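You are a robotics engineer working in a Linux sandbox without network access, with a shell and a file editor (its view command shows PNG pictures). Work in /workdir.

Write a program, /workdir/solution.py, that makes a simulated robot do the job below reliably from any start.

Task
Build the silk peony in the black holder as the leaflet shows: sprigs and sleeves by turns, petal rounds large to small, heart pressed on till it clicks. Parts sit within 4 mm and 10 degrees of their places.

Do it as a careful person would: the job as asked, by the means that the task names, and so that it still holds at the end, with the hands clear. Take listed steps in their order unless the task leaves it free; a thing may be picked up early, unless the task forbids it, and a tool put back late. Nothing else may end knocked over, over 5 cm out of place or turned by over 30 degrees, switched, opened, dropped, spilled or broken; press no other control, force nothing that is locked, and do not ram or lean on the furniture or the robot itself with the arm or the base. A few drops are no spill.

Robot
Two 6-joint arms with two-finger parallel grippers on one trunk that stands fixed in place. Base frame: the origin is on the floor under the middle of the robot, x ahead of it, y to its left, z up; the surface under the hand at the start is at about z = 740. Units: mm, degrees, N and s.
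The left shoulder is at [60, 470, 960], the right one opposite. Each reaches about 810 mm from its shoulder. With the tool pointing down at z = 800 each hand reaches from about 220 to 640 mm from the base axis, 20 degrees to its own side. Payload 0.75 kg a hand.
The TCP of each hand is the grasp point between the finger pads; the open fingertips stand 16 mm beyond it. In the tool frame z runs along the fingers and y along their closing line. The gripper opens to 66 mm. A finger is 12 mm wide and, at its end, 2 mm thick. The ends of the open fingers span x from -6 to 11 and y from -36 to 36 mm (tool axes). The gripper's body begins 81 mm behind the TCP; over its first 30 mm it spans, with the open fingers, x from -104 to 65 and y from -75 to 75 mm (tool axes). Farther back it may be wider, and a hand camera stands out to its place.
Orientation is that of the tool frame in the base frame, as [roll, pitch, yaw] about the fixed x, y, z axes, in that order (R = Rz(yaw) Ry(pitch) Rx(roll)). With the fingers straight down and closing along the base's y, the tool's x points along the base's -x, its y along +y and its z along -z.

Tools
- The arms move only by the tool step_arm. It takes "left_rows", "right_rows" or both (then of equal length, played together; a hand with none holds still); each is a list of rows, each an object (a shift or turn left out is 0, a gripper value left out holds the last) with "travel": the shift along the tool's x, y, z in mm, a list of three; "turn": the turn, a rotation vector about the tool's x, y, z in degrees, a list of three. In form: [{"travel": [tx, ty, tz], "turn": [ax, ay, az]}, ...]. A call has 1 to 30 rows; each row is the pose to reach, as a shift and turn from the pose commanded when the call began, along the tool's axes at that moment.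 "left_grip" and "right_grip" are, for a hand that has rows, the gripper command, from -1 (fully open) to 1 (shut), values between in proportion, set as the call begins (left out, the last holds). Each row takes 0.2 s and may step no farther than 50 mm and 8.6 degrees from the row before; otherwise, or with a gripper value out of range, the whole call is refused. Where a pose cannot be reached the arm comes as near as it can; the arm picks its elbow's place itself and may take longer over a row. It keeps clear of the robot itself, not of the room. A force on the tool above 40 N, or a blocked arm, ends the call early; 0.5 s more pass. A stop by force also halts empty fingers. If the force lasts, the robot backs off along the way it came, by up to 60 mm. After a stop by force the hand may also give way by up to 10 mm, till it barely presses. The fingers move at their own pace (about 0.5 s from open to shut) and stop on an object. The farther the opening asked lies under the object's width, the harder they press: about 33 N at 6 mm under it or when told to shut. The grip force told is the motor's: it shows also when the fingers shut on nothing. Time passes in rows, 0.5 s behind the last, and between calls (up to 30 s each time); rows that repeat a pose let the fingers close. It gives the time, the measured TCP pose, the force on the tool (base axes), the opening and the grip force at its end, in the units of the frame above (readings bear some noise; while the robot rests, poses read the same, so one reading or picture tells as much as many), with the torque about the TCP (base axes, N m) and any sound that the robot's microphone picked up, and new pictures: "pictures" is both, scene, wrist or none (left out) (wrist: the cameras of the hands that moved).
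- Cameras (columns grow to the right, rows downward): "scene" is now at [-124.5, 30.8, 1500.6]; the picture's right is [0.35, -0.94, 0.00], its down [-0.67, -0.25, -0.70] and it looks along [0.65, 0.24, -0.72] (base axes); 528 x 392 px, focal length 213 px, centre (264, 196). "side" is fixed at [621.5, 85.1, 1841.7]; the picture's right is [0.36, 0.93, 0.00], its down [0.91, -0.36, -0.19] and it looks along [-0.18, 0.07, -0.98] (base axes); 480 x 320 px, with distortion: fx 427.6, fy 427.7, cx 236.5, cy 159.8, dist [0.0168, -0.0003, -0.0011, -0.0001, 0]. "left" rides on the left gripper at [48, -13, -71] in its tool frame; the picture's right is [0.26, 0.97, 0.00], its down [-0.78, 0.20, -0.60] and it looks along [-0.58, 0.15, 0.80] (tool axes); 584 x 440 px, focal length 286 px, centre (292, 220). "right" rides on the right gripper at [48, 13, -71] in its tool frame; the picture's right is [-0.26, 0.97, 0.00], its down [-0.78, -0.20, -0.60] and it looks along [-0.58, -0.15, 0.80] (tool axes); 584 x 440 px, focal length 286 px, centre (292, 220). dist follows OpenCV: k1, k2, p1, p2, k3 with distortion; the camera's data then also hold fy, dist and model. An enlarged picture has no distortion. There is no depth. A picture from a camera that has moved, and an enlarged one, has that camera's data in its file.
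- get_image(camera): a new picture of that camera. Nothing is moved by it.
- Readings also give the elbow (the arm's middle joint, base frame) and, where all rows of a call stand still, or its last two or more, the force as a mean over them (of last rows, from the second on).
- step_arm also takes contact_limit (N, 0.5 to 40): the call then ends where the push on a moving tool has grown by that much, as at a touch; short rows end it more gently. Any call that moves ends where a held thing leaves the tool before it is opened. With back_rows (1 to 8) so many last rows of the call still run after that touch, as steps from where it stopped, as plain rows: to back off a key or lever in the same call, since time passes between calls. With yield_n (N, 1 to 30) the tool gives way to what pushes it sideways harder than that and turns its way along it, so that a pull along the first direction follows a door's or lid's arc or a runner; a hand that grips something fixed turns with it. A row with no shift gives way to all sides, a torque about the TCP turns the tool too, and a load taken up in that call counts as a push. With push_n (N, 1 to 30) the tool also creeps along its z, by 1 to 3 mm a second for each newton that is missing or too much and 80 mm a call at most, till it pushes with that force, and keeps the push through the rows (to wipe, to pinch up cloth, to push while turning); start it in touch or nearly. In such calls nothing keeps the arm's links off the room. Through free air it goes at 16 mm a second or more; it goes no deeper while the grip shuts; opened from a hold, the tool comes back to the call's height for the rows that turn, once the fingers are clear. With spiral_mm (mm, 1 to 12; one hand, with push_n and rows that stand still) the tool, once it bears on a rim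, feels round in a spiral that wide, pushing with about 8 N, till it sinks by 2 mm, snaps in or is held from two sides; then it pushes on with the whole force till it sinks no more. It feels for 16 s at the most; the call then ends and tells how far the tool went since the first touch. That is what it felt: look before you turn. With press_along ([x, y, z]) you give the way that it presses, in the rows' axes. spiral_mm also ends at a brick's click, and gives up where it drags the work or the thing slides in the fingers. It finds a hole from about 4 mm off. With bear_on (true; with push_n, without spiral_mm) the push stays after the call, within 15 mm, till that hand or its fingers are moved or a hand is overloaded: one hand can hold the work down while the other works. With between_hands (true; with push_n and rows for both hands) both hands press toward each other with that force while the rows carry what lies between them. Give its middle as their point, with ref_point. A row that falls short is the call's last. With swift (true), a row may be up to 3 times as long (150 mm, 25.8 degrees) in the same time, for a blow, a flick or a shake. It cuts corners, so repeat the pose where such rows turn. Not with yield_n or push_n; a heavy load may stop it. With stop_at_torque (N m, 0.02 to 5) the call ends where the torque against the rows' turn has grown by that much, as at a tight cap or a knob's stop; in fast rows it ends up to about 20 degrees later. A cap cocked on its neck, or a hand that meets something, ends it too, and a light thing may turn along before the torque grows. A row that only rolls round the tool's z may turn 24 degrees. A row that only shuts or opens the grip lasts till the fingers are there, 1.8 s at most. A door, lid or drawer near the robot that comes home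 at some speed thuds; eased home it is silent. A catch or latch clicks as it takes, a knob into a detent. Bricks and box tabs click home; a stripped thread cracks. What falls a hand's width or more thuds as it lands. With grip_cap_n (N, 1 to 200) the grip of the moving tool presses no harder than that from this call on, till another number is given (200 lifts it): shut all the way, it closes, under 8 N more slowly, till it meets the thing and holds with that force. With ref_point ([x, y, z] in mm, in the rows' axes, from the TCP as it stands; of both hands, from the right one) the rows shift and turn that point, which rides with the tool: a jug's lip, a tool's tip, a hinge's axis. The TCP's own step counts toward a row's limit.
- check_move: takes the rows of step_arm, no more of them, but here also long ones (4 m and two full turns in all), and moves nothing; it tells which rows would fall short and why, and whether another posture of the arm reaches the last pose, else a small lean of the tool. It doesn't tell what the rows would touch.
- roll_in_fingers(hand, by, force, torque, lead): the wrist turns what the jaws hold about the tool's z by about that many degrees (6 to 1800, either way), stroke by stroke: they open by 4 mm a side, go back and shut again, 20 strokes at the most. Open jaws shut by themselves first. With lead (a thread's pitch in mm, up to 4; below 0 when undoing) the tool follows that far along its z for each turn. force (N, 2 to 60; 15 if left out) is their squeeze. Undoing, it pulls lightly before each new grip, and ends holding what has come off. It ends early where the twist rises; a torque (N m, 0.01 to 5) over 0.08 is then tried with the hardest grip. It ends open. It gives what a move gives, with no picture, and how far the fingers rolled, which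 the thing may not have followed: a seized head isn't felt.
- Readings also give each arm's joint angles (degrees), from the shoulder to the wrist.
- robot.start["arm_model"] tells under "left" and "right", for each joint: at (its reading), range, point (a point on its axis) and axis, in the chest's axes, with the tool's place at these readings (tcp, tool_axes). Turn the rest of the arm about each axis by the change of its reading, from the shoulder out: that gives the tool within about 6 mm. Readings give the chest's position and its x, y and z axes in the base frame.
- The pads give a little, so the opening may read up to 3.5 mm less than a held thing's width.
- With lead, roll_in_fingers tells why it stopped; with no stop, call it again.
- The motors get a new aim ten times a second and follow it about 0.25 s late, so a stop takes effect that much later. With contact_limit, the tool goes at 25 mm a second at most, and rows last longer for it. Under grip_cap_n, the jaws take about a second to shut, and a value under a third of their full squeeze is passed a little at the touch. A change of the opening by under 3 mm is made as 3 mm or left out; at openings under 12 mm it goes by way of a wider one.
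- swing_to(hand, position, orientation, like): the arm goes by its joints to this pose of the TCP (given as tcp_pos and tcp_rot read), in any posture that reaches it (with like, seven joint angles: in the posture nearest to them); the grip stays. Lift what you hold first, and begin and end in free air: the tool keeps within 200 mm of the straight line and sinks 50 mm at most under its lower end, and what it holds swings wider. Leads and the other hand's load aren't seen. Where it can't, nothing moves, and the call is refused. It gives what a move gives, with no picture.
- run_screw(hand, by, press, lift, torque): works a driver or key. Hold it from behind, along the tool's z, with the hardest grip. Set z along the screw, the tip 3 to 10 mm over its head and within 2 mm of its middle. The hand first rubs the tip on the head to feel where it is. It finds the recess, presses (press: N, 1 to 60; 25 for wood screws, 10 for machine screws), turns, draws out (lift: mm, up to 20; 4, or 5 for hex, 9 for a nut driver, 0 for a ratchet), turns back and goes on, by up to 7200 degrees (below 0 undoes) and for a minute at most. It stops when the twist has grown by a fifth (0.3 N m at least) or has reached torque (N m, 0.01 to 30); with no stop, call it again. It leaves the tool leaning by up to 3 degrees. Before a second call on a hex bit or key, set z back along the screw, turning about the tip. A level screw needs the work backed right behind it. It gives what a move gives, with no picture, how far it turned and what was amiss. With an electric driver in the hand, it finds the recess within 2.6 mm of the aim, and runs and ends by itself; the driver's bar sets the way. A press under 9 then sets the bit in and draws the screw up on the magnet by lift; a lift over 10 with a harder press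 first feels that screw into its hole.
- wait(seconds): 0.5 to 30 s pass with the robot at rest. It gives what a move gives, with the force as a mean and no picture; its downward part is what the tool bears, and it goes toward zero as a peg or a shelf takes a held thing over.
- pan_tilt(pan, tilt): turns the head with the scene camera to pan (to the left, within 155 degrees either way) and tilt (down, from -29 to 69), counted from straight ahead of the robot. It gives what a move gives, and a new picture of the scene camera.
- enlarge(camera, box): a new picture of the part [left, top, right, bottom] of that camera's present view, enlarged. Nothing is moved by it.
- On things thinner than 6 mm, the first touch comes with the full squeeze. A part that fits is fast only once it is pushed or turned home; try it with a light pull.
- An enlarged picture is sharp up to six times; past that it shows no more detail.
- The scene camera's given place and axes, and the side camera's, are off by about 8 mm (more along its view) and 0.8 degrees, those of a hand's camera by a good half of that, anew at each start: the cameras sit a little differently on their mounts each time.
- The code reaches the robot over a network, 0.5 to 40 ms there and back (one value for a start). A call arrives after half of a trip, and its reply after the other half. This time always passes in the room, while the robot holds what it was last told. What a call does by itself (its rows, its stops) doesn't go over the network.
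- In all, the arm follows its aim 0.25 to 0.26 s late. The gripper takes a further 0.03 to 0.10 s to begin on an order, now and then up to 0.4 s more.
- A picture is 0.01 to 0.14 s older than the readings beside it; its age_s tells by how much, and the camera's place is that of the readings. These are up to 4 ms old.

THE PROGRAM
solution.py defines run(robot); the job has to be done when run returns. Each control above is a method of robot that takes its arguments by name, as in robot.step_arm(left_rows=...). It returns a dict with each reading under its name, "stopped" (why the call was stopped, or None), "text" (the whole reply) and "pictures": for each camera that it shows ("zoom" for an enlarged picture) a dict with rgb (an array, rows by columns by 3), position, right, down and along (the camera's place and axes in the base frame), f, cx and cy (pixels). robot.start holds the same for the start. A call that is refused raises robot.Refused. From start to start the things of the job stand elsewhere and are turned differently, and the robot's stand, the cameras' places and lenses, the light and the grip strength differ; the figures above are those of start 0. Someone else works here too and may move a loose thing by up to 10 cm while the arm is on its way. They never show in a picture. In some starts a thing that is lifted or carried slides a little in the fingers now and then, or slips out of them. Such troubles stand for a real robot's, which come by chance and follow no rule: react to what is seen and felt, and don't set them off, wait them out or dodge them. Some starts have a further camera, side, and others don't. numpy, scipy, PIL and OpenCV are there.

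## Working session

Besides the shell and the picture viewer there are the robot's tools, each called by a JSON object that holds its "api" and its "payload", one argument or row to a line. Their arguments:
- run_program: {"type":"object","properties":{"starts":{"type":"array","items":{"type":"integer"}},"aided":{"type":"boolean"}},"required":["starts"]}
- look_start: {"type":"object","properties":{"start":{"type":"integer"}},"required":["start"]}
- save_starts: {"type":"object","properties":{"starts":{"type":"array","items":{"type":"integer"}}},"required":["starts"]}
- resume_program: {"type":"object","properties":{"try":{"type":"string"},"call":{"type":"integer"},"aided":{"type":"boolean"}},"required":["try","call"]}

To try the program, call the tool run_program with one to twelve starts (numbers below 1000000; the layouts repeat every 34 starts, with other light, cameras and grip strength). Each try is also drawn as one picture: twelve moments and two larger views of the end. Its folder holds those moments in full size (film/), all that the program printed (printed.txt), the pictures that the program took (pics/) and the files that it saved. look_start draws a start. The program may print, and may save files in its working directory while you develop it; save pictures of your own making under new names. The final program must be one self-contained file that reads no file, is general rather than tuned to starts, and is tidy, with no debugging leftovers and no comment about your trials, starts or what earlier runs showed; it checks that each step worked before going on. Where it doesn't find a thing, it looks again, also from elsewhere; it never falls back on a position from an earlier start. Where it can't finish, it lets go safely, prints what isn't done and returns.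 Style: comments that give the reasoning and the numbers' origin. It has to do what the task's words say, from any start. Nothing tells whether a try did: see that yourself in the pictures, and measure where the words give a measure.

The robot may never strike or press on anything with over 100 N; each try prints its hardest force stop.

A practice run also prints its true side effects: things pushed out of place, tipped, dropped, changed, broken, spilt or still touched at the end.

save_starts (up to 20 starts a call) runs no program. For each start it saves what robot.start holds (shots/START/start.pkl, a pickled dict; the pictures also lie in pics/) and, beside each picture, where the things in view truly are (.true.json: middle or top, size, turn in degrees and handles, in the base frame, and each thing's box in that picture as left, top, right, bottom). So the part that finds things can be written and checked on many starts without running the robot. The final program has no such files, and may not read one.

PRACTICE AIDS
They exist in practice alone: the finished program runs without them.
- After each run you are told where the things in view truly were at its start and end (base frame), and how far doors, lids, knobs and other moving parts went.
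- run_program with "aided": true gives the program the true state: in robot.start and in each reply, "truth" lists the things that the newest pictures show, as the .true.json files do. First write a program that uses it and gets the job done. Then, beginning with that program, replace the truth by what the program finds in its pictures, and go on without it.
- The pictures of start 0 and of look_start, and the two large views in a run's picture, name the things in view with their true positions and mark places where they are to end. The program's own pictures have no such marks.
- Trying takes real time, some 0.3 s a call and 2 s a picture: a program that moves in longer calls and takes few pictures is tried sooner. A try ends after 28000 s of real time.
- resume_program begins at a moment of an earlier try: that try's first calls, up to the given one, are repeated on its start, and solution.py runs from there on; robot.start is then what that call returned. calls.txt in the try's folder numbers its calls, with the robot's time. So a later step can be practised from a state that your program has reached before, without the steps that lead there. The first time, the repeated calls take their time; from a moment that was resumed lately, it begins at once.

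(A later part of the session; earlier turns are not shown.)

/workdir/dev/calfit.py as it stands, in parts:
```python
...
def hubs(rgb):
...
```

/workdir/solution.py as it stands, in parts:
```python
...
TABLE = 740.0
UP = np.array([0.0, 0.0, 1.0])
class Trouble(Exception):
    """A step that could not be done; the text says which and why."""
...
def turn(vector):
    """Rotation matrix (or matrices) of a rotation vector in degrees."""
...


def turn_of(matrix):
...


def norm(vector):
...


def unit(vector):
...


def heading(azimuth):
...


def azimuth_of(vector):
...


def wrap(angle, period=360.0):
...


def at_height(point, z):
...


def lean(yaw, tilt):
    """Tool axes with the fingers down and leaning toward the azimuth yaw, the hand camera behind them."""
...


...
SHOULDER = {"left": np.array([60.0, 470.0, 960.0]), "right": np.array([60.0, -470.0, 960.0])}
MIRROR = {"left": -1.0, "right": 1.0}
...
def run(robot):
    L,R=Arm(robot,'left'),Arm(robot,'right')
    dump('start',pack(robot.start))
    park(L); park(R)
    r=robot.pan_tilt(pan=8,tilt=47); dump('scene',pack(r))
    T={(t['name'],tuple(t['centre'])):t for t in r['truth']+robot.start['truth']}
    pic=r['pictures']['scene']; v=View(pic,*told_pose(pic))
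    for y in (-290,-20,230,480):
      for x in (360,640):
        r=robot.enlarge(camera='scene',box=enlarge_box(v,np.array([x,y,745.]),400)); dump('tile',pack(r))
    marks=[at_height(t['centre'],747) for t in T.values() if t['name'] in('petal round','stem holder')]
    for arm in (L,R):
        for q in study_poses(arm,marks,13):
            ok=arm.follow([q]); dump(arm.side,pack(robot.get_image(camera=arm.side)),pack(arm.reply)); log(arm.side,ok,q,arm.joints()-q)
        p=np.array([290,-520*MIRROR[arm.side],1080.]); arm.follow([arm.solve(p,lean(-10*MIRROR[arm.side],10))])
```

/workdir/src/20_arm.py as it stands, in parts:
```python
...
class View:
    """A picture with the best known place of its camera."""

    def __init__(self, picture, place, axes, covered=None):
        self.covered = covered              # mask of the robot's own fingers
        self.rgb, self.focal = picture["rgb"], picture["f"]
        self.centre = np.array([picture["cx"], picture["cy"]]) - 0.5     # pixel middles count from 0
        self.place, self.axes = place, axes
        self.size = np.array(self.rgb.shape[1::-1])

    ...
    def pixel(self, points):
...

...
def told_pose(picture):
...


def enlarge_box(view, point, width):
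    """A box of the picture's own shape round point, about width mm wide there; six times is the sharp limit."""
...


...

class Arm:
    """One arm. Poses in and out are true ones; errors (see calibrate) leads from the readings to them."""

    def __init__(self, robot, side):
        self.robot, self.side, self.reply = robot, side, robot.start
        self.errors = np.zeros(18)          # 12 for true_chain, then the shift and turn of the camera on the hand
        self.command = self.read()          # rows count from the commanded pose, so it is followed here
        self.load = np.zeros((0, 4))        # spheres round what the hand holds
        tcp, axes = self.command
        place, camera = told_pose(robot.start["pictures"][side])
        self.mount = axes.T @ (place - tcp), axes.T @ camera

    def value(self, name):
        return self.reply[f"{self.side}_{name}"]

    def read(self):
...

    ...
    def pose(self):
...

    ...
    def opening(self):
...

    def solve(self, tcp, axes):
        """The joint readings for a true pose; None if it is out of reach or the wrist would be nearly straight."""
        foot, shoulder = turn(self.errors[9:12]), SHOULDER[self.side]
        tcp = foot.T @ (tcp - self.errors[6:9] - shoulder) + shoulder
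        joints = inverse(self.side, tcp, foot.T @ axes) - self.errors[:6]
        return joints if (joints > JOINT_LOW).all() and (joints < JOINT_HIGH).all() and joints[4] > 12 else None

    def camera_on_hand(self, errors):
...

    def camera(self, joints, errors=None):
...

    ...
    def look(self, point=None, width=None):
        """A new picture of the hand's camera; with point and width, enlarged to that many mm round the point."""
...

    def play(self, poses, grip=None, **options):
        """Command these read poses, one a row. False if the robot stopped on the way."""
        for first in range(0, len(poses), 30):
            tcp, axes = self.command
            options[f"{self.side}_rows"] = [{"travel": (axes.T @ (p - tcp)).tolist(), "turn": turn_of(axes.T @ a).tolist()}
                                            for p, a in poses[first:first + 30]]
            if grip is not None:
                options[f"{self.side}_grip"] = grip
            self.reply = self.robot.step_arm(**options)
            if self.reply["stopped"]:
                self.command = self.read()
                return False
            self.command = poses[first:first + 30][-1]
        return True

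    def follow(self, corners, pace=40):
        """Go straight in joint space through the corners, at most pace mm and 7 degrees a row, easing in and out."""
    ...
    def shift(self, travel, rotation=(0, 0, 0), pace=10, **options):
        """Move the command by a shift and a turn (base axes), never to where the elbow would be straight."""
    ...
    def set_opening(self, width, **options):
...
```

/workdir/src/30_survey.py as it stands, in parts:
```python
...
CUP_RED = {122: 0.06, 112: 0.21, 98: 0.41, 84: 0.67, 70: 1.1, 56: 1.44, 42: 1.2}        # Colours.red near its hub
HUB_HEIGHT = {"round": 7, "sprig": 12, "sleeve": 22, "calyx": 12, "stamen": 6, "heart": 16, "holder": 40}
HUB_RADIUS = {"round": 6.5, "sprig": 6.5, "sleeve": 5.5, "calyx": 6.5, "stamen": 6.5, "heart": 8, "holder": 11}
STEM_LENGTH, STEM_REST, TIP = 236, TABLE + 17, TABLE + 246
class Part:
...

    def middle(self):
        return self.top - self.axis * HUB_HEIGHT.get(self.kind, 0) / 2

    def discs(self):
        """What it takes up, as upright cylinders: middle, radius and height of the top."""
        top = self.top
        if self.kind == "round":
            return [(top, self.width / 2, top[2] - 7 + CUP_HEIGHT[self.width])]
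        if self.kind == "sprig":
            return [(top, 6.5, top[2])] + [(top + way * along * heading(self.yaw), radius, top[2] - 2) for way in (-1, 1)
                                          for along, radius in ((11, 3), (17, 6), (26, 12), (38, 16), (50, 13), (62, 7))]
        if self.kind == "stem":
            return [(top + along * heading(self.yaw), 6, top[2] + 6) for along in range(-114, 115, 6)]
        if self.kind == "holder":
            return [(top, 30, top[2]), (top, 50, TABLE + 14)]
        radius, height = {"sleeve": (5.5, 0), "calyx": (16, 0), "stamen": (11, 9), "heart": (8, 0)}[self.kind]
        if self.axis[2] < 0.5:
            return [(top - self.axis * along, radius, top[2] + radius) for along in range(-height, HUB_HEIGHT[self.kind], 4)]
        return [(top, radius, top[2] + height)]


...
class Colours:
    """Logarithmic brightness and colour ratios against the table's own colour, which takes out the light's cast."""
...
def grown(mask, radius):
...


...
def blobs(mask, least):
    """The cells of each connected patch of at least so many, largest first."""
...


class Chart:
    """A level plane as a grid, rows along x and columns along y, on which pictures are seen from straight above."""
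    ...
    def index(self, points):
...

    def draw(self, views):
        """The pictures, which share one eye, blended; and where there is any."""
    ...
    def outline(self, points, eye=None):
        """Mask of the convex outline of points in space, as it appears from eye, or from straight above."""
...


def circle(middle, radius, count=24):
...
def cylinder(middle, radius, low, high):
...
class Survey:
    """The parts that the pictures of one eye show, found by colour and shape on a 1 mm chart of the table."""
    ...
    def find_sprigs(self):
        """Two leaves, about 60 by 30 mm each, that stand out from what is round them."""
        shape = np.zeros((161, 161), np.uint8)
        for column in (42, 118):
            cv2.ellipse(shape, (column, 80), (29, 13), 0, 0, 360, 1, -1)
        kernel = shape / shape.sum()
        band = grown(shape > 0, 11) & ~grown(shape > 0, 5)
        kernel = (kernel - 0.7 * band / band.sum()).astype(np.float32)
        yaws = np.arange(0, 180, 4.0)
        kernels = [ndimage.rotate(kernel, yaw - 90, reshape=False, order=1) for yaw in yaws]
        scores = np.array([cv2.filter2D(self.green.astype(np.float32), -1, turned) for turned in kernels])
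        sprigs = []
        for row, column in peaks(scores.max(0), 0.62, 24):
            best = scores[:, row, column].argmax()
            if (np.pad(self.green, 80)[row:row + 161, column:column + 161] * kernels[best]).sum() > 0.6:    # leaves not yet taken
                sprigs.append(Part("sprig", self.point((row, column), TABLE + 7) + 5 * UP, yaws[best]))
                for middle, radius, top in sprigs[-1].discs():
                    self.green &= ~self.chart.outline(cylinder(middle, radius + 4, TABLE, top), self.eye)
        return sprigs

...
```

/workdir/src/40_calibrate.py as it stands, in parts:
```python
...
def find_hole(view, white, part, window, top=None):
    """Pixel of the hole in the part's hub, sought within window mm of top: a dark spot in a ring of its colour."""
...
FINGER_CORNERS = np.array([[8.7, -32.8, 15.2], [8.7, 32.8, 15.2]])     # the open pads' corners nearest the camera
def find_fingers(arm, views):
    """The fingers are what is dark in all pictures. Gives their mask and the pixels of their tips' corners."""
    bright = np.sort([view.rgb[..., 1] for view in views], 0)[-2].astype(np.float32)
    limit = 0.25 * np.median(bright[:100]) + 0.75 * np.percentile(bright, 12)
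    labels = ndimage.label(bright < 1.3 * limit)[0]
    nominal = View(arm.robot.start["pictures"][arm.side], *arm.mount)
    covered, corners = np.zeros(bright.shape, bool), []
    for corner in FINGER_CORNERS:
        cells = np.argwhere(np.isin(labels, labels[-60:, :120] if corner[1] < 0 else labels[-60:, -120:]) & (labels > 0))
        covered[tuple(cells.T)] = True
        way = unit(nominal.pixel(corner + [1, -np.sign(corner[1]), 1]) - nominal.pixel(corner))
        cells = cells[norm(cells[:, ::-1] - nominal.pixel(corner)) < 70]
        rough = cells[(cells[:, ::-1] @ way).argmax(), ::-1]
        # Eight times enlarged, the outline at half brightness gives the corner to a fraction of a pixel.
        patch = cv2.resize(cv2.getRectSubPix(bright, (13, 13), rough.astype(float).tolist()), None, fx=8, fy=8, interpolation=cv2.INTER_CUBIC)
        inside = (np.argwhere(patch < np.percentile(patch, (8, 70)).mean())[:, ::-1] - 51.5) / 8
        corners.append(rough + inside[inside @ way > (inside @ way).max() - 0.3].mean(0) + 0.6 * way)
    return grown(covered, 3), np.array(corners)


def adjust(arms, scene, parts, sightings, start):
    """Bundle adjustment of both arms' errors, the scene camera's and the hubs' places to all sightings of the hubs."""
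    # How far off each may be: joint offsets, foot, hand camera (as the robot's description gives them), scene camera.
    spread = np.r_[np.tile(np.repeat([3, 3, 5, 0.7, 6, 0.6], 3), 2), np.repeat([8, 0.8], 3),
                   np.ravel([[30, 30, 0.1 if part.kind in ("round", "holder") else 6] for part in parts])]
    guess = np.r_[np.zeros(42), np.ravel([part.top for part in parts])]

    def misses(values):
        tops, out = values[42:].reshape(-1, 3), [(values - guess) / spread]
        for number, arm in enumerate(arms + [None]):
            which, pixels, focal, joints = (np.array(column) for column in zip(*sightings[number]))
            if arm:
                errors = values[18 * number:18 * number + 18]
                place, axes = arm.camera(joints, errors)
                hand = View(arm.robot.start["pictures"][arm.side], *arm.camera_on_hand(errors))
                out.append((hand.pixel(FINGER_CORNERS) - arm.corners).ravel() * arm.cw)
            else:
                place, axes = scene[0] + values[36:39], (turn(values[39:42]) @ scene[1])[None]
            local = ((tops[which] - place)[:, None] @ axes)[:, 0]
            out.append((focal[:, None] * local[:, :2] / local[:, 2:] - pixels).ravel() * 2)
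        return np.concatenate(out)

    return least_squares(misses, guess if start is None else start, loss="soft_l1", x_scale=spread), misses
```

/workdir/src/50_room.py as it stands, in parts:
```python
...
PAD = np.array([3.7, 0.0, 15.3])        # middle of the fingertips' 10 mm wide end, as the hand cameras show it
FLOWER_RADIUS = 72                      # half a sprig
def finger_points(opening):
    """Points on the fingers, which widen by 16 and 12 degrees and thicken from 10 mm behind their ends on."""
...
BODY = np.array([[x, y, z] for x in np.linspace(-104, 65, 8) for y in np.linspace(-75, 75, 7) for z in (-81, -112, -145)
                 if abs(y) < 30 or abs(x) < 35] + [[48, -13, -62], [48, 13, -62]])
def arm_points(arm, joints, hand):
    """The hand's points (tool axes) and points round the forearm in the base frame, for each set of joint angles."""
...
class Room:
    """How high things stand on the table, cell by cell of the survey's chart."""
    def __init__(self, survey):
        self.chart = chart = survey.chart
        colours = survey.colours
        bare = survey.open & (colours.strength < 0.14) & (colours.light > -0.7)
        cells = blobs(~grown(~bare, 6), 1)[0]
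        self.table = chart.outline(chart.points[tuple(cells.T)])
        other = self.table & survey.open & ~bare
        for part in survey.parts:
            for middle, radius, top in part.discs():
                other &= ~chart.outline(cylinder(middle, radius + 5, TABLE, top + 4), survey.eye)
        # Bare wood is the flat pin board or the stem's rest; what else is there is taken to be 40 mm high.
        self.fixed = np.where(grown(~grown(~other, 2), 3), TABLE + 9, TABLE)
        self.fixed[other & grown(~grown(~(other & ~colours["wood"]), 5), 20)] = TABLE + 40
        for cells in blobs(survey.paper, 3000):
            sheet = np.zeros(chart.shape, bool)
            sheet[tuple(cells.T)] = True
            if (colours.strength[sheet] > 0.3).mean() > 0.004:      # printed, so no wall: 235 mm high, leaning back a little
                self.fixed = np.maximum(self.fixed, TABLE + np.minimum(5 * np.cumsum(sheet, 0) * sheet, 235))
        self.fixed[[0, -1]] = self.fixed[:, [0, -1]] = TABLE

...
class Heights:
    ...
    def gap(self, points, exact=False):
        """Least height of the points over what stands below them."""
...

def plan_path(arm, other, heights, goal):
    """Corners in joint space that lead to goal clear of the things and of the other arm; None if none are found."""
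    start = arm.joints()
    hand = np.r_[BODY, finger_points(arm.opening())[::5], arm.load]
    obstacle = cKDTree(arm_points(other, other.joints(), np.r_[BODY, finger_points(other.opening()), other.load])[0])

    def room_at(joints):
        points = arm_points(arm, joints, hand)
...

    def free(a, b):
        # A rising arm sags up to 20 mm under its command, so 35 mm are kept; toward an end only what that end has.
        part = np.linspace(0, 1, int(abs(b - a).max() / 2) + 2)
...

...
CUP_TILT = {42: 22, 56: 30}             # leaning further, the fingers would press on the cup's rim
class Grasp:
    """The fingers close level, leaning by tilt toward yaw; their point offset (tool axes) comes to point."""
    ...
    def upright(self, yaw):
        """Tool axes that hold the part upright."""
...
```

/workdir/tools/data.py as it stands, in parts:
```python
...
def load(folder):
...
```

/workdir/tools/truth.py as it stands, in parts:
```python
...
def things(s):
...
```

View /workdir/view/a.png

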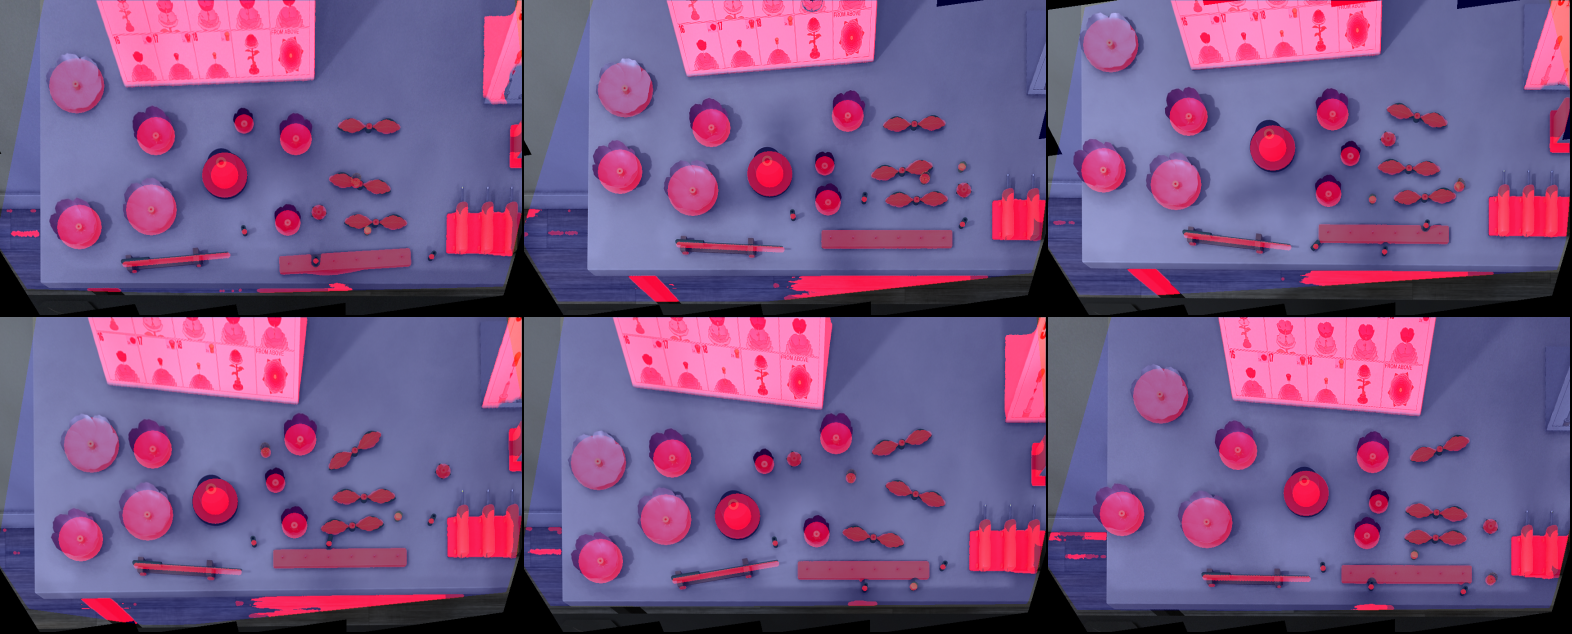

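```bash
cd /workdir; python3 - <<'E'
s=open('src/50_room.py').read()
s=s.replace('''        cells = blobs(~grown(~bare, 6), 1)[0]
        self.table = chart.outline(chart.points[tuple(cells.T)])
''','''        even = (abs(colours.blue - colours.red) < 0.08) & (ndimage.gaussian_gradient_magnitude(colours.light, 1.5) < 0.02)
        self.table = chart.outline(chart.points[tuple(blobs(~grown(~(bare & even), 6), 1)[0].T)])
''')
open('src/50_room.py','w').write(s)
s=open('src/20_arm.py').read()
s=s.replace('''class Arm:
''','''class Link:
    """The robot, and its last reply that had readings."""

    def __init__(self, robot):
        self.robot, self.reply = robot, robot.start

    def move(self, control, **arguments):
        self.reply = getattr(self.robot, control)(**arguments)
        return self.reply


class Arm:
''')
s=s.replace('''    def __init__(self, robot, side):
        self.robot, self.side, self.reply = robot, side, robot.start
''','''    def __init__(self, link, side):
        self.link, self.robot, self.side = link, link.robot, side
''').replace('told_pose(robot.start["pictures"][side])','told_pose(self.robot.start["pictures"][side])')
s=s.replace('return self.reply[f"{self.side}_{name}"]','return self.link.reply[f"{self.side}_{name}"]')
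s=s.replace('np.zeros((0, 4))        # spheres round what the hand holds','np.zeros((0, 3))        # points on what the hand holds, in tool axes\n        self.white = self.covered = self.corners = None     # see calibrate')
s=s.replace('''            self.reply = self.robot.step_arm(**options)
            if self.reply["stopped"]:
''','''            if self.link.move("step_arm", **options)["stopped"]:
                log("STOP", self.side, self.link.reply["stopped"])
''')
s+='''    def approach(self, offset, point, axes=None, **options):
        """Shift the command by what the tool point offset still lacks to point; the joints' lag carries over."""
        tcp, now = self.pose()
        axes = now if axes is None else axes
        if not self.shift(point - tcp - axes @ offset, turn_of(axes @ now.T), **options):
            raise Trouble(f"the {self.side} arm was stopped: {self.link.reply['stopped']}")
        return point - self.point(offset)


'''
s=s.replace("**options)\n\n\n    def approach","**options)\n\n    def approach")
open('src/20_arm.py','w').write(s)

s=open('src/40_calibrate.py').read()
a=s.index('def adjust(')
s=s[:a]+'''def adjust(arms, scene, parts, sightings):
    """Bundle adjustment of both arms' errors, the scene camera's and the hubs' places to all sightings of the hubs."""
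    # How far off each may be: joint offsets, foot and hand camera of each arm, scene camera, hubs.
    spread = np.r_[np.tile(np.repeat([3, 3, 5, 0.7, 6, 0.6], 3), 2), np.repeat([8, 0.8], 3),
                   np.ravel([[30, 30, 0.1 if part.kind in ("round", "holder") else 6] for part in parts])]
    guess = np.r_[np.zeros(42), np.ravel([part.top for part in parts])]
    columns = [[np.array(column) for column in zip(*seen)] for seen in sightings]

    def misses(values):
        tops, out = values[42:].reshape(-1, 3), [(values - guess) / spread]
        for number, (arm, (which, pixels, focal, joints)) in enumerate(zip(arms + [None], columns)):
            if arm:
                errors = values[18 * number:18 * number + 18]
                place, axes = arm.camera(joints, errors)
                hand = View(arm.robot.start["pictures"][arm.side], *arm.camera_on_hand(errors))
                out.append((hand.pixel(FINGER_CORNERS) - arm.corners).ravel() * 2)
            else:
                place, axes = scene[0] + values[36:39], (turn(values[39:42]) @ scene[1])[None]
            local = ((tops[which] - place)[:, None] @ axes)[:, 0]
            out.append((focal[:, None] * local[:, :2] / local[:, 2:] - pixels).ravel() * 2)     # good to half a pixel
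        return np.concatenate(out)

    start = np.r_[arms[0].errors, arms[1].errors, guess[36:]]
    values = least_squares(misses, start, loss="soft_l1", x_scale=spread, ftol=1e-4).x
    values = least_squares(misses, values, loss="cauchy", x_scale=spread, ftol=1e-4).x
    return values, np.median(abs(misses(values)[len(values):])) / 2


def study_poses(arm, marks, count):
    """Joint angles, as unlike each other as can be, that point the camera at the marks from well above the things."""
    found, sight = [], arm.mount[1] @ unit([0, -0.25, 1])
    for mark, swing, tilt, cant, distance in itertools.product(marks, (-70, -35, 0, 35, 70), (-20, -5, 10), (-18, 0, 18), (210, 330)):
        axes = lean(azimuth_of(mark - SHOULDER[arm.side]) + swing, tilt) @ turn([cant, 0, 0])
        tcp = mark - axes @ (sight * distance + arm.mount[0])
        joints, hull = arm.solve(tcp, axes), tcp + np.r_[BODY, [PAD]] @ axes.T
        if (joints is not None and 30 < joints[2] < 140 and abs(joints[3]) < 70 and joints[4] > 25 and (axes @ sight)[2] < -0.8
                and hull[:, 0].max() < 570 and hull[:, 2].min() > TABLE + 85 and tcp[0] > 260):
            found.append(joints)
    found = np.array(found)
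    scaled, chosen = found / found.std(0), [0]
    while len(chosen) < count:
        chosen.append(norm(scaled[:, None] - scaled[chosen]).min(1).argmax())
    rest, tour = list(found[chosen]), [arm.joints()]
    while rest:
        tour.append(rest.pop(norm(np.array(rest) - tour[-1]).argmin()))
    return tour[1:]


def table_colour(views):
    """Most of the middle of the table is bare."""
    drawn = [Chart((340, -250), (640, 450), TABLE, 8).draw([view]) for view in views]
    return np.median(np.concatenate([rgb[seen] for rgb, seen in drawn]), 0)


def triangulate(places, rays):
    """The point nearest to all rays, and how far it is from the farthest."""
    across = np.eye(3) - np.einsum("ki,kj->kij", rays, rays)
    point = np.linalg.solve(across.sum(0), np.einsum("kij,kj->i", across, places))
    return point, norm(np.einsum("kij,kj->ki", across, point - np.array(places))).max()


'''
open('src/40_calibrate.py','w').write(s)
E
cat > src/70_job.py <<'E'
# ------------------------------------------------------------------- the job

class Bench:
    """Seeing and moving things on the table."""

    def __init__(self, robot):
        self.link, self.robot = Link(robot), robot
        self.left, self.right = Arm(self.link, "left"), Arm(self.link, "right")
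        self.arms = [self.left, self.right]
        self.scene = self.white = self.room = None
        self.parts = []                     # what stands on the table
        self.tip = None                     # of the wire, once the stem stands

    def find(self, kind, width=0):
        return [part for part in self.parts if part.kind == kind and part.width == width]

    def heights(self, without=None, flower=None):
        discs = [disc for part in self.parts if part is not without for disc in part.discs()]
        flower = self.tip if flower is None else flower
        return self.room.heights(discs + ([] if flower is None or flower is False else [(flower, FLOWER_RADIUS, TIP + 4)]))

    def travel(self, arm, joints, heights=None):
        other = self.right if arm is self.left else self.left
        corners = plan_path(arm, other, heights or self.heights(), joints)
        log("travel", arm.side, joints, corners and len(corners))
        if corners is None:
            raise Trouble(f"the {arm.side} arm has no free way")
        if not arm.follow(corners):
            raise Trouble(f"the {arm.side} arm was stopped: {self.link.reply['stopped']}")

    def park(self, arm):
        """Out of the scene camera's view of the table, and out of the other arm's way."""
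        joints = arm.solve(np.array([290, -520 * MIRROR[arm.side], 1080.0]), lean(-10 * MIRROR[arm.side], 10))
        if self.room is None:               # the hands start far above the table
            arm.follow([joints])
        elif abs(arm.joints() - joints).max() > 8:
            self.travel(arm, joints)

    def scene_views(self):
        whole = View(self.robot.start["pictures"]["scene"], *self.scene)
        boxes = [enlarge_box(whole, np.array([x, y, TABLE]), 400) for y in (-290, -20, 230, 480) for x in (370, 640)]
        return [View(self.robot.enlarge(camera="scene", box=box)["pictures"]["zoom"], *self.scene) for box in boxes]

    def survey(self, views=None):
        if views is None:
            for arm in self.arms:
                self.park(arm)
            views = self.scene_views()
        flower = None if self.tip is None else cylinder(self.tip, FLOWER_RADIUS + 6, TABLE + 68, TIP + 8)
        survey = Survey(views, self.white, flower)
        self.parts, self.room = survey.parts, Room(survey)
        log("survey", [(str(p), p.top.round().tolist()) for p in self.parts])

    def calibrate(self):
        """The readings are degrees off. The hubs, seen from many postures and by the scene camera, tell by how much."""
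        for arm in self.arms:
            self.park(arm)
        told = self.scene = told_pose(self.link.move("pan_tilt", pan=8, tilt=47)["pictures"]["scene"])
        tiles = self.scene_views()
        self.white = table_colour(tiles)
        self.survey(tiles)
        studies = []
        for arm in self.arms:
            views = []
            for joints in study_poses(arm, [part.top for part in self.parts if part.kind in ("round", "holder", "sprig")], 14):
                self.travel(arm, joints)
                views.append(arm.look())
            self.park(arm)
            arm.covered, arm.corners = find_fingers(arm, views)
            for view in views:
                view.covered = arm.covered
            arm.white = table_colour(views)
            studies.append((views, arm.white))
        # First only the rounds and the holder, which cannot be mistaken for each other; then every hole, close to its place.
        for window, kinds in ((60, ("round", "holder")), (9, ("round", "holder", "sprig", "calyx", "sleeve"))):
            parts = [part for part in self.parts if part.kind in kinds]
            sightings = [[(number, pixel - view.centre, view.focal, view.joints) for view in views for number, part in enumerate(parts)
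                          if views is tiles or norm(view.place - part.top) < 450
                          if (pixel := find_hole(view, white, part, 9 if views is tiles else window)) is not None]
                         for views, white in studies + [(tiles, self.white)]]
            if min(map(len, sightings)) < 8:
                raise Trouble("too few hubs were seen to calibrate the arms")
            values, miss = adjust(self.arms, told, parts, sightings)
            self.scene = told[0] + values[36:39], turn(values[39:42]) @ told[1]
            for arm, errors, (views, _) in zip(self.arms, values[:36].reshape(2, 18), studies):
                arm.errors = errors
                for view in views:
                    view.place, view.axes = arm.camera(view.joints)
            for view in tiles:
                view.place, view.axes = self.scene
            self.survey(tiles)
        log("calibrated", miss, list(map(len, sightings)), values[:42])
        for part, top in zip(parts, values[42:].reshape(-1, 3)):
            twin = min(self.find(part.kind, part.width), key=lambda other: norm(other.top - top))
            if norm(twin.top - top) < 14:
                twin.top = top

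    def grasps(self, arm, part, heights, accept=None):
        """The ways in which the arm can take the part, best first."""
        out, options = azimuth_of(part.top - SHOULDER[arm.side]), []
        if part.kind == "stem":
            options = [(0, part.yaw + 180, -30)]
        elif part.axis[2] < 0.5:            # lying: leaning back, so that a quarter turn forward sets it upright
            options = [(abs(tilt + 30) / 5, azimuth_of(part.axis), tilt) for tilt in (-30, -20, -10, 0, 15, 30)]
        else:
            yaws = [(0, out + swing) for swing in range(-180, 180, 15)]
            if part.kind == "sprig":        # the fingers must come down between the leaves
                yaws = [(abs(skew) / 12, part.yaw + half + skew) for half in (0, 180) for skew in range(-40, 41, 10)]
            options = [(cost + abs(tilt - 16) / 8, yaw, tilt) for cost, yaw in yaws
                       for tilt in (-25, -12, 0, 10, 16, 22, 26, 30, 34, 37, 40) if tilt <= CUP_TILT.get(part.width, 40)]
        found = []
        for cost, yaw, tilt in options:
            grasp = Grasp(part, yaw, tilt)
            joints = arm.solve(grasp.tcp, grasp.axes)
            if joints is None or arm.solve(grasp.tcp + 45 * UP - 8 * heading(out), grasp.axes) is None:
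                continue
            fingers = heights.gap(grasp.tcp + finger_points(grasp.opening + 1) @ grasp.axes.T, exact=True)
            if fingers > 0.5 and heights.gap(arm_points(arm, joints, BODY))[0] > 8:
                found.append((cost + abs(wrap(yaw - out)) / 45 + max(0, 38 - joints[2]) / 5, grasp))
        return (grasp for _, grasp in sorted(found, key=lambda pair: pair[0]) if accept is None or accept(grasp))

    def come_down(self, arm, offset, point, axes):
        """Ever shorter steps, all downward and outward: joints that never reverse keep their lag, so the last is exact."""
        out = heading(azimuth_of(point - SHOULDER[arm.side]))
        for height in (28, 18, 11, 6, 3, 1, 0):
            miss = arm.approach(offset, point + height * (UP - 0.2 * out), axes if height > 10 else None, pace=4)
        for _ in range(3):
            if norm(miss[:2]) < 0.7 and miss[2] > -0.6:
                break
            miss = arm.approach(offset, point - UP * max(0, miss[2]), pace=4)
        log("down", miss, turn_of(arm.pose()[1] @ axes.T))

    def inspect(self, arm, part, views):
        """Set the part's place by close pictures from two sides."""
        if part.kind in ("heart", "stamen"):
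            pixels = []
            for view in views:
                colours = Colours(view.rgb, arm.white, 2)
                mask = colours["gold"] if part.kind == "stamen" else colours["lime"] & (colours.strength > 0.4)
                cells = blobs(~grown(~grown(mask, 8), 8), 200)
                pixels.append(cells[0].mean(0)[::-1] if cells else None)
        else:
            pixels = [find_hole(view, arm.white, part, 18) for view in views]
        if any(pixel is None for pixel in pixels):
            raise Trouble(f"the {part} is not where it was")
        top, miss = triangulate([view.place for view in views], [view.ray(pixel) for view, pixel in zip(views, pixels)])
        if part.kind in ("heart", "stamen"):
            top += UP * (HUB_HEIGHT[part.kind] - 8.5)
        log("inspect", part, top, top - part.top, miss)
        for level in TABLE + HUB_HEIGHT[part.kind] + np.array([0, 8]):     # on the table or on the pin board
            if abs(top[2] - level) < 2.5:
                ray = views[-1].ray(pixels[-1])
                top += ray * (level - top[2]) / ray[2]
        part.top = top

    def take(self, arm, part, grasp):
        """Look at the part closely, grip it and lift it. Gives the grasp as it came out."""
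        heights, out = self.heights(), heading(azimuth_of(part.top - SHOULDER[arm.side]))
        arm.set_opening(grasp.opening)
        for up, back, aside in itertools.product((100, 70), (25, 50), (50, -50, 0)):
            joints = arm.solve(grasp.tcp + up * UP - back * out + aside * grasp.axes[:, 1], grasp.axes)
            if joints is not None and heights.gap(arm_points(arm, joints, np.r_[BODY, finger_points(grasp.opening)]))[0] > 20:
                break
        else:
            joints = arm.solve(grasp.tcp + 45 * UP - 8 * out, grasp.axes)
        self.travel(arm, joints, heights)
        views = [arm.look(part.top, 90)]
        arm.approach(grasp.offset, grasp.point + 42 * UP - 8 * out, grasp.axes)
        views.append(arm.look(part.top, 70))
        if part.kind != "stem":
            self.inspect(arm, part, views)
        grasp = Grasp(part, grasp.yaw, grasp.tilt)
        self.come_down(arm, grasp.offset, grasp.point, grasp.axes)
        arm.set_opening(0)
        tcp, axes = arm.pose()
        grasp.up, grasp.foot = axes.T @ grasp.axis, axes.T @ (grasp.tcp + grasp.axes @ grasp.foot - tcp)
        log("gripped", part, arm.opening(), grasp.yaw, grasp.tilt, grasp.up, grasp.foot)
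        grasp.foot[1] = 0                   # the fingers have centred it
        arm.look(part.top, 50)
        self.parts.remove(part)
        arm.load = (np.concatenate([circle(at_height(middle, z), radius, 12) for middle, radius, top in part.discs()[::2]
                                    for z in (top, grasp.point[2] - 4)]) - tcp) @ axes
        if not arm.shift(70 * UP - 12 * out, pace=15) or arm.opening() < grasp.width - 5:
            raise Trouble(f"the {part} did not stay in the fingers")
        return grasp

    def let_go(self, arm, grasp, away):
        arm.set_opening(grasp.opening)
        arm.load = arm.load[:0]
        arm.shift(away, pace=12)

    def put(self, arm, part, grasp, spot, swing):
        """Set the held part down as it stood, at spot and turned by swing."""
        axes, out = turn([0, 0, swing]) @ grasp.axes, heading(azimuth_of(spot - SHOULDER[arm.side]))
        point = spot + (grasp.point[2] - part.base()) * UP
        self.travel(arm, arm.solve(point - axes @ grasp.offset + 60 * UP - 10 * out, axes))
        arm.approach(grasp.offset, point + 42 * UP - 8 * out, axes)
        self.come_down(arm, grasp.offset, point + 0.5 * UP, axes)
        part.top, part.yaw = point + turn([0, 0, swing]) @ (part.top - grasp.point), part.yaw + swing
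        part.axis = turn([0, 0, swing]) @ part.axis
        self.parts.append(part)
        self.let_go(arm, grasp, 75 * UP - 12 * out)


E
python3 - <<'E'
s=open('/workdir/src/30_survey.py').read()
s=s.replace('''    def middle(self):
        return self.top - self.axis * HUB_HEIGHT.get(self.kind, 0) / 2
''','''    def base(self):
        """Height of what it rests on."""
        return self.top[2] - (HUB_HEIGHT[self.kind] if self.axis[2] > 0.5 else HUB_RADIUS[self.kind])
''').replace('"sprig": 12, "sleeve": 22','"sprig": 8.5, "sleeve": 22').replace("TABLE + 7) + 5 * UP, yaws[best]","TABLE + 7) + 1.5 * UP, yaws[best]").replace("radius, top[2] - 2) for way","radius, top[2] + 3) for way")
open('/workdir/src/30_survey.py','w').write(s)
s=open('/workdir/src/20_arm.py').read()
s=s.replace("        self.covered = covered              # mask of the robot's own fingers\n","        self.covered, self.joints = None, 0     # of a hand's camera: mask of the fingers, and the arm's joint angles\n").replace(", axes, covered=None):",", axes):")
open('/workdir/src/20_arm.py','w').write(s)
E
cat > src/dev_head.py <<'E'
import pickle, time, traceback
np.set_printoptions(precision=2, suppress=True, linewidth=220)
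class Rec:
    n=0; t=0
    def __init__(s,robot): s.r=robot; s.start=robot.start; s.Refused=robot.Refused; dump('start',pack(robot.start))
    def __getattr__(s,name):
        def call(**k):
            r=getattr(s.r,name)(**k); Rec.n+=1; Rec.t=r.get('time',Rec.t)
            if 'heard' in r.get('text',''): log('HEARD',[l for l in r['text'].split('\n') if 'heard' in l])
            dump(name,Rec.n,{a:b for a,b in k.items() if 'rows' not in a},pack(r)); return r
        return call
def log(*a):
    with open('log.txt','a') as f: f.write(f'{Rec.n} {Rec.t:.0f}s '+' '.join(str(x) for x in a)+'\n')
def pack(r):
    r={k:v for k,v in r.items() if k!='text'}
    r['pictures']={k:dict(v,rgb=cv2.imencode('.png',v['rgb'])[1].tobytes()) for k,v in r.get('pictures',{}).items()}
    return r
def dump(tag,*a):
    with open('data.pkl','ab') as f: pickle.dump((tag,)+a,f)
_view=Arm.view
def view(self,picture):
    v=_view(self,picture); dump('view',Rec.n,self.side,v.place,v.axes,self.white); return v
Arm.view=view
def guarded(f,robot):
    try: f(Rec(robot))
    except Exception: log(traceback.format_exc()[-900:])
E
cat > tools/b2.sh <<'E'
cd /workdir; cat src/[0-9]*.py src/dev_head.py "$@" > solution.py; python3 -m py_compile solution.py
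E
cat > dev/e14.py <<'E'
def watch_pose(B,point,az,el=0,dist=280):
    R=B.right; best=None
    for off,tilt in itertools.product((0,-12,12,-22,22),(66,)):
        axes=lean(az+off,tilt+el); cam=point-dist*(turn([0,0,az])@turn([0,-el,0])@[1,0,0])
        q=R.solve(cam-axes@R.camera_on_hand(R.errors)[0],axes)
        if q is not None and q[4]>20: return q
def main(robot):
    B=Bench(robot); L,R=B.arms
    w=View(robot.start['pictures']['scene'],*told_pose(robot.start['pictures']['scene']))
    robot.enlarge(camera='scene',box=enlarge_box(w,L.read()[0]+[0,0,80],330))
    B.calibrate()
    H=B.find('holder')[0].top; out=azimuth_of(H-SHOULDER['left'])
    stem=B.find('stem')[0]; g=B.take(L,stem,next(B.grasps(L,stem,B.heights(stem))))
    L.shift([0,0,50]); axes=g.upright(out-30)
    B.travel(L,L.solve(H+60*UP-axes@g.foot,axes))
    L.approach(g.foot,H+45*UP,axes); L.look(H,150)
    B.come_down(L,g.foot,H+2*UP,axes); L.look(H+10*UP,80)
    for z in (-2,-6,-12,-18,-24): log('in',z,L.approach(g.foot,H+z*UP,pace=3))
    B.let_go(L,g,-70*heading(out-30)+30*UP); B.tip=at_height(H,TIP)
    B.park(L)
    seen=set()
    for part in list(B.parts):
        if part.kind in('holder',) or str(part) in seen or part.width in(112,98,70,56): continue
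        seen.add(str(part))
        try:
            g=next(B.grasps(L,part,B.heights(part),lambda g:g.tilt>=16),None)
            if g is None:
                g=next(B.grasps(R,part,B.heights(part)),None)
                if g is None: log('no grasp',part); seen.discard(str(part)); continue
                B.park(L); g=B.take(R,part,g)
                B.put(R,part,g,np.array([335,130,TABLE]),wrap(-20-part.yaw,180) if part.kind=='sprig' else 0); B.park(R)
                g=next(B.grasps(L,part,B.heights(part),lambda g:g.tilt>=16))
            g=B.take(L,part,g); axes=g.upright(out)
            B.travel(L,L.solve(B.tip+50*UP-axes@g.foot,axes)); L.approach(g.foot,B.tip+32*UP,axes); log('hover',part,L.approach(g.foot,B.tip+24*UP))
            L.look(L.point(g.foot),60)
            for az,el in ((25,0),(80,0),(80,15)):
                q=watch_pose(B,B.tip+5*UP,az,el); B.travel(R,q); R.look(B.tip+14*UP,90); dump('foot',L.point(g.foot),B.tip,str(part))
            B.park(R); L.shift([0,0,40])
            home=part.top.copy()
            if part.width in (122,84): B.put(L,part,g,at_height(part.top,TABLE),0)
            else:
                B.put(L,part,g,np.array([330,330+25*len(seen),TABLE]) if part.kind!='sprig' else np.array([340,250,TABLE]),wrap(0-g.yaw))
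        except Trouble as e: log('TROUBLE',e); return
def run(robot): guarded(main,robot)
E
sh tools/b2.sh dev/e14.py
```

```text
(no output)
```

{"api": "run_program", "payload": {
  "starts": [1],
  "aided": true
}}

```text
start 1: the program ran to its end; ended at 156 s after 107 calls; force stops 0; side effects: none; picture: runs/025_start1/film.png
truly, at the start (base frame, mm): stem holder middle [510.0, 136.0, 760.0], turned -111.0 degrees; flower stem middle [344.0, 223.0, 757.0], turned 177.0 degrees; leaf sprig middle [451.0, -192.0, 746.0], turned -89.0 degrees; stem sleeve middle [413.0, 84.0, 751.0], turned -35.0 degrees; leaf sprig middle [516.0, -160.0, 746.0], turned 98.0 degrees; stem sleeve middle [451.0, -75.0, 751.0], turned 2.0 degrees; leaf sprig middle [621.0, -186.0, 746.0], turned -88.0 degrees; stem sleeve middle [395.0, -293.0, 751.0], turned -55.0 degrees; calyx middle [470.0, -295.0, 746.0], turned -174.0 degrees; petal round middle [704.0, 463.0, 747.0], turned -134.0 degrees; petal round middle [473.0, 309.0, 751.0], turned -87.0 degrees; petal round middle [516.0, 472.0, 754.0], turned -66.0 degrees; petal round middle [614.0, 268.0, 754.0], turned -10.0 degrees; petal round middle [641.0, -38.0, 753.0], turned 52.0 degrees; petal round middle [445.0, 6.0, 752.0], turned -20.0 degrees; petal round middle [527.0, 14.0, 750.0], turned 42.0 degrees
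truly, at the end (base frame, mm): stem holder middle [510.0, 136.0, 760.0], turned -111.0 degrees; flower stem middle [510.0, 136.0, 868.0], turned -76.0 degrees; leaf sprig middle [451.0, -192.0, 746.0], turned -89.0 degrees; stem sleeve middle [413.0, 84.0, 751.0], turned -35.0 degrees; leaf sprig middle [516.0, -160.0, 746.0], turned 98.0 degrees; stem sleeve middle [451.0, -75.0, 751.0], turned 2.0 degrees; leaf sprig middle [621.0, -186.0, 746.0], turned -88.0 degrees; stem sleeve middle [395.0, -293.0, 751.0], turned -55.0 degrees; calyx middle [470.0, -295.0, 746.0], turned -174.0 degrees; petal round middle [704.0, 463.0, 747.0], turned -134.0 degrees; petal round middle [473.0, 309.0, 751.0], turned -87.0 degrees; petal round middle [516.0, 472.0, 754.0], turned -66.0 degrees; petal round middle [614.0, 268.0, 754.0], turned -10.0 degrees; petal round middle [641.0, -38.0, 753.0], turned 52.0 degrees; petal round middle [445.0, 6.0, 752.0], turned -20.0 degrees; petal round middle [527.0, 14.0, 750.0], turned 42.0 degrees
```

```bash
cd /workdir; grep -v -e survey -e travel $(ls -d runs/* | tail -1)/log.txt | cut -c1-250
```

```text
70 99s calibrated 0.11377813391136549 [54, 82, 33] [ 0.69 -0.79 -0.21 -2.77  2.16 -3.19  1.62 -2.43 -0.94  0.32  0.85 -0.04 -1.7   0.36  8.48  0.27  0.36 -0.2   0.94  0.45  0.24 -3.24  0.53  2.17 -0.41  4.48  1.34 -0.19 -0.49  0.05 -0.06  4.63  4.36 
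 -8.9  -2.84 -1.23  0.26 -0.56  0.27]
82 128s down [ 0.04 -0.22  0.23] [ 0.3   0.43 -0.07]
83 130s gripped stem 9.6 267.3183173560698 -30 [-0.87  0.   -0.5 ] [49.35 -0.48 34.19]
99 147s down [-0.51  0.17  0.16] [-0.09  0.01 -0.01]
101 148s in -2 [-1.16  0.24 -3.94]
102 149s in -6 [-0.34 -0.37 -1.39]
103 150s in -12 [-0.6  -0.21  0.41]
104 151s in -18 [-0.41 -0.14 -0.45]
105 152s in -24 [-0.45  0.07 -0.71]
107 156s Traceback (most recent call last):
  File "solution.py", line 1034, in guarded
    try: f(Rec(robot))
         ~^^^^^^^^^^^^
  File "solution.py", line 1055, in main
    B.park(L)
    ~~~~~~^^^
  File "solution.py", line 842, in park
    ~~~~~~~~~~~^^^^^^^^^^^^^
    raise Trouble(f"the {arm.side} arm has no free way")
<run_path>.Trouble: the left arm has no free way
```

```bash
cd /workdir; python3 - <<'E'
s=open('src/70_job.py').read()
a=s.index('    def heights(self, without'); b=s.index('    def travel(')
s=s[:a]+'''    def heights(self, without=None, extra=()):
        flower = [] if self.tip is None else [(self.tip, self.spread, TIP + 4)]
        return self.room.heights([disc for part in self.parts if part is not without for disc in part.discs()] + flower + list(extra))

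'''+s[b:]
s=s.replace("        self.tip = None                     # of the wire, once the stem stands\n","        self.tip, self.spread = None, 8     # the wire's tip, once the stem stands, and the radius of what is on it\n")
s=s.replace("cylinder(self.tip, FLOWER_RADIUS + 6,","cylinder(self.tip, self.spread + 6,")
open('src/70_job.py','w').write(s)
E
sh tools/b2.sh dev/e14.py; cat > tools/l.sh <<'E'
cd /workdir; grep -v -e survey -e travel -e calibrated $(ls -d runs/* | tail -1)/log.txt | cut -c1-${2:-200} | tail -n ${1:-60}
E
```

```text
(no output)
```

{"api": "run_program", "payload": {
  "starts": [1]
}}

```text
start 1: the program ran to its end; ended at 185 s after 130 calls; force stops 0; side effects: peony round0 is still touched; picture: runs/026_start1/film.png
truly, at the start (base frame, mm): stem holder middle [510.0, 136.0, 760.0], turned -111.0 degrees; flower stem middle [344.0, 223.0, 757.0], turned 177.0 degrees; leaf sprig middle [451.0, -192.0, 746.0], turned -89.0 degrees; stem sleeve middle [413.0, 84.0, 751.0], turned -35.0 degrees; leaf sprig middle [516.0, -160.0, 746.0], turned 98.0 degrees; stem sleeve middle [451.0, -75.0, 751.0], turned 2.0 degrees; leaf sprig middle [621.0, -186.0, 746.0], turned -88.0 degrees; stem sleeve middle [395.0, -293.0, 751.0], turned -55.0 degrees; calyx middle [470.0, -295.0, 746.0], turned -174.0 degrees; petal round middle [704.0, 463.0, 747.0], turned -134.0 degrees; petal round middle [473.0, 309.0, 751.0], turned -87.0 degrees; petal round middle [516.0, 472.0, 754.0], turned -66.0 degrees; petal round middle [614.0, 268.0, 754.0], turned -10.0 degrees; petal round middle [641.0, -38.0, 753.0], turned 52.0 degrees; petal round middle [445.0, 6.0, 752.0], turned -20.0 degrees; petal round middle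 [527.0, 14.0, 750.0], turned 42.0 degrees
truly, at the end (base frame, mm): stem holder middle [510.0, 136.0, 760.0], turned -111.0 degrees; flower stem middle [510.0, 136.0, 868.0], turned -76.0 degrees; leaf sprig middle [451.0, -192.0, 746.0], turned -89.0 degrees; stem sleeve middle [413.0, 84.0, 751.0], turned -35.0 degrees; leaf sprig middle [516.0, -160.0, 746.0], turned 98.0 degrees; stem sleeve middle [451.0, -75.0, 751.0], turned 2.0 degrees; leaf sprig middle [621.0, -186.0, 746.0], turned -88.0 degrees; stem sleeve middle [395.0, -293.0, 751.0], turned -55.0 degrees; calyx middle [470.0, -295.0, 746.0], turned -174.0 degrees; petal round middle [509.0, 134.0, 1017.0], turned -170.0 degrees; petal round middle [473.0, 309.0, 751.0], turned -87.0 degrees; petal round middle [516.0, 472.0, 754.0], turned -66.0 degrees; petal round middle [614.0, 268.0, 754.0], turned -10.0 degrees; petal round middle [641.0, -38.0, 753.0], turned 52.0 degrees; petal round middle [445.0, 6.0, 752.0], turned -20.0 degrees; petal round middle [527.0, 14.0, 750.0], turned 42.0 degrees
```

```bash
sh /workdir/tools/l.sh
```

```text
 -9.08 -2.9  -1.83  0.29 -0.57  0.23]
85 131s down [-0.87  1.87  0.97] [0.26 0.13 0.02]
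86 132s gripped stem 9.6 267.23664803001355 -30 [-0.86 -0.   -0.5 ] [50.92 -0.89 34.  ]
102 150s down [-1.55  0.32 -0.74] [0.14 0.34 0.22]
104 151s in -2 [-1.6   0.56 -1.79]
105 152s in -6 [-0.78 -0.29 -0.16]
106 153s in -12 [-0.57 -0.34 -0.72]
107 154s in -18 [ 0.27 -0.26  0.65]
108 155s in -24 [ 0.5  -0.42 -0.81]
116 170s inspect 122 mm petal round [699.03 465.48 746.97] [-0.69  0.26 -0.03] 0.023060159348888068
123 177s down [-0.15  0.17  0.37] [-0.15 -0.29 -0.06]
124 178s gripped 122 mm petal round 12.4 -0.4281345742672964 16 [-0.28 -0.   -0.96] [ 4.99 -0.58 18.49]
129 185s hover 122 mm petal round [ 0.9   1.34 -0.4 ]
130 185s TROUBLE the right arm has no free way
```

```bash
cd /workdir; python3 - <<'E'
s=open('src/50_room.py').read()
a=s.index('def plan_path('); b=s.index('    def free(a, b):')
s=s[:a]+'''def clearance(arm, other, heights):
    """A function that gives, for sets of joint angles, the arm's room to the things and to the other arm."""
    hand = np.r_[BODY, finger_points(arm.opening())[::5], arm.load]
    obstacle = cKDTree(arm_points(other, other.joints(), np.r_[BODY, finger_points(other.opening()), other.load])[0])

    def room_at(joints):
        points = arm_points(arm, joints, hand)
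        return np.minimum(heights.gap(points), obstacle.query(points, distance_upper_bound=80)[0].min(-1) - 15)

    return room_at


def plan_path(start, goal, room_at):
    """Corners in joint space of a free way from start to goal; None if none is found."""

'''+s[b:]
open('src/50_room.py','w').write(s)
s=open('src/70_job.py').read()
a=s.index('    def travel('); b=s.index('        log("travel"')
s=s[:a]+'''    def room_for(self, arm, heights=None):
        return clearance(arm, self.right if arm is self.left else self.left, heights or self.heights())

    def travel(self, arm, joints, heights=None):
        corners = plan_path(arm.joints(), joints, self.room_for(arm, heights))
'''+s[b:]
open('src/70_job.py','w').write(s)
s=open('dev/e14.py').read()
a=s.index('def watch_pose'); b=s.index('def main')
s=s[:a]+'''def watch_poses(B,point,el=0):
    R=B.right; room=B.room_for(R); found={}
    for az in range(0,125,5):
      for dist,off in itertools.product((260,230,300),(0,-12,12,-22,22)):
        axes=lean(az+off,66+el); cam=point-dist*(turn([0,0,az])@turn([0,-el,0])@[1,0,0])
        q=R.solve(cam-axes@R.camera_on_hand(R.errors)[0],axes)
        if q is not None and q[4]>20 and room(q)[0]>35: found[az]=q; break
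    log('watch',el,list(found))
    k=sorted(found); return found[k[0]],found[min(k,key=lambda a:abs(a-k[0]-75))]
'''+s[b:]
s=s.replace('''            for az,el in ((25,0),(80,0),(80,15)):
                q=watch_pose(B,B.tip+5*UP,az,el); B.travel''','''            for q in watch_poses(B,B.tip+5*UP)+watch_poses(B,B.tip+5*UP,15)[1:]:
                B.travel''')
open('dev/e14.py','w').write(s)
E
sh tools/b2.sh dev/e14.py
```

```text
(no output)
```

{"api": "run_program", "payload": {
  "starts": [1]
}}

```text
start 1: the program ran to its end; ended at 245 s after 172 calls; force stops 0; side effects: peony round3 is still touched; picture: runs/027_start1/film.png
truly, at the start (base frame, mm): stem holder middle [510.0, 136.0, 760.0], turned -111.0 degrees; flower stem middle [344.0, 223.0, 757.0], turned 177.0 degrees; leaf sprig middle [451.0, -192.0, 746.0], turned -89.0 degrees; stem sleeve middle [413.0, 84.0, 751.0], turned -35.0 degrees; leaf sprig middle [516.0, -160.0, 746.0], turned 98.0 degrees; stem sleeve middle [451.0, -75.0, 751.0], turned 2.0 degrees; leaf sprig middle [621.0, -186.0, 746.0], turned -88.0 degrees; stem sleeve middle [395.0, -293.0, 751.0], turned -55.0 degrees; calyx middle [470.0, -295.0, 746.0], turned -174.0 degrees; petal round middle [704.0, 463.0, 747.0], turned -134.0 degrees; petal round middle [473.0, 309.0, 751.0], turned -87.0 degrees; petal round middle [516.0, 472.0, 754.0], turned -66.0 degrees; petal round middle [614.0, 268.0, 754.0], turned -10.0 degrees; petal round middle [641.0, -38.0, 753.0], turned 52.0 degrees; petal round middle [445.0, 6.0, 752.0], turned -20.0 degrees; petal round middle [527.0, 14.0, 750.0], turned 42.0 degrees
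truly, at the end (base frame, mm): stem holder middle [510.0, 136.0, 760.0], turned -111.0 degrees; flower stem middle [510.0, 136.0, 868.0], turned -75.0 degrees; leaf sprig middle [451.0, -192.0, 746.0], turned -89.0 degrees; stem sleeve middle [413.0, 84.0, 751.0], turned -35.0 degrees; leaf sprig middle [516.0, -160.0, 746.0], turned 98.0 degrees; stem sleeve middle [451.0, -75.0, 751.0], turned 2.0 degrees; leaf sprig middle [621.0, -186.0, 746.0], turned -88.0 degrees; stem sleeve middle [395.0, -293.0, 751.0], turned -55.0 degrees; calyx middle [470.0, -295.0, 746.0], turned -174.0 degrees; petal round middle [695.0, 465.0, 747.0], turned -134.0 degrees; petal round middle [473.0, 309.0, 751.0], turned -87.0 degrees; petal round middle [516.0, 472.0, 754.0], turned -66.0 degrees; petal round middle [508.0, 135.0, 1023.0], turned -26.0 degrees; petal round middle [641.0, -38.0, 753.0], turned 52.0 degrees; petal round middle [445.0, 6.0, 752.0], turned -20.0 degrees; petal round middle [527.0, 14.0, 750.0], turned 42.0 degrees
```

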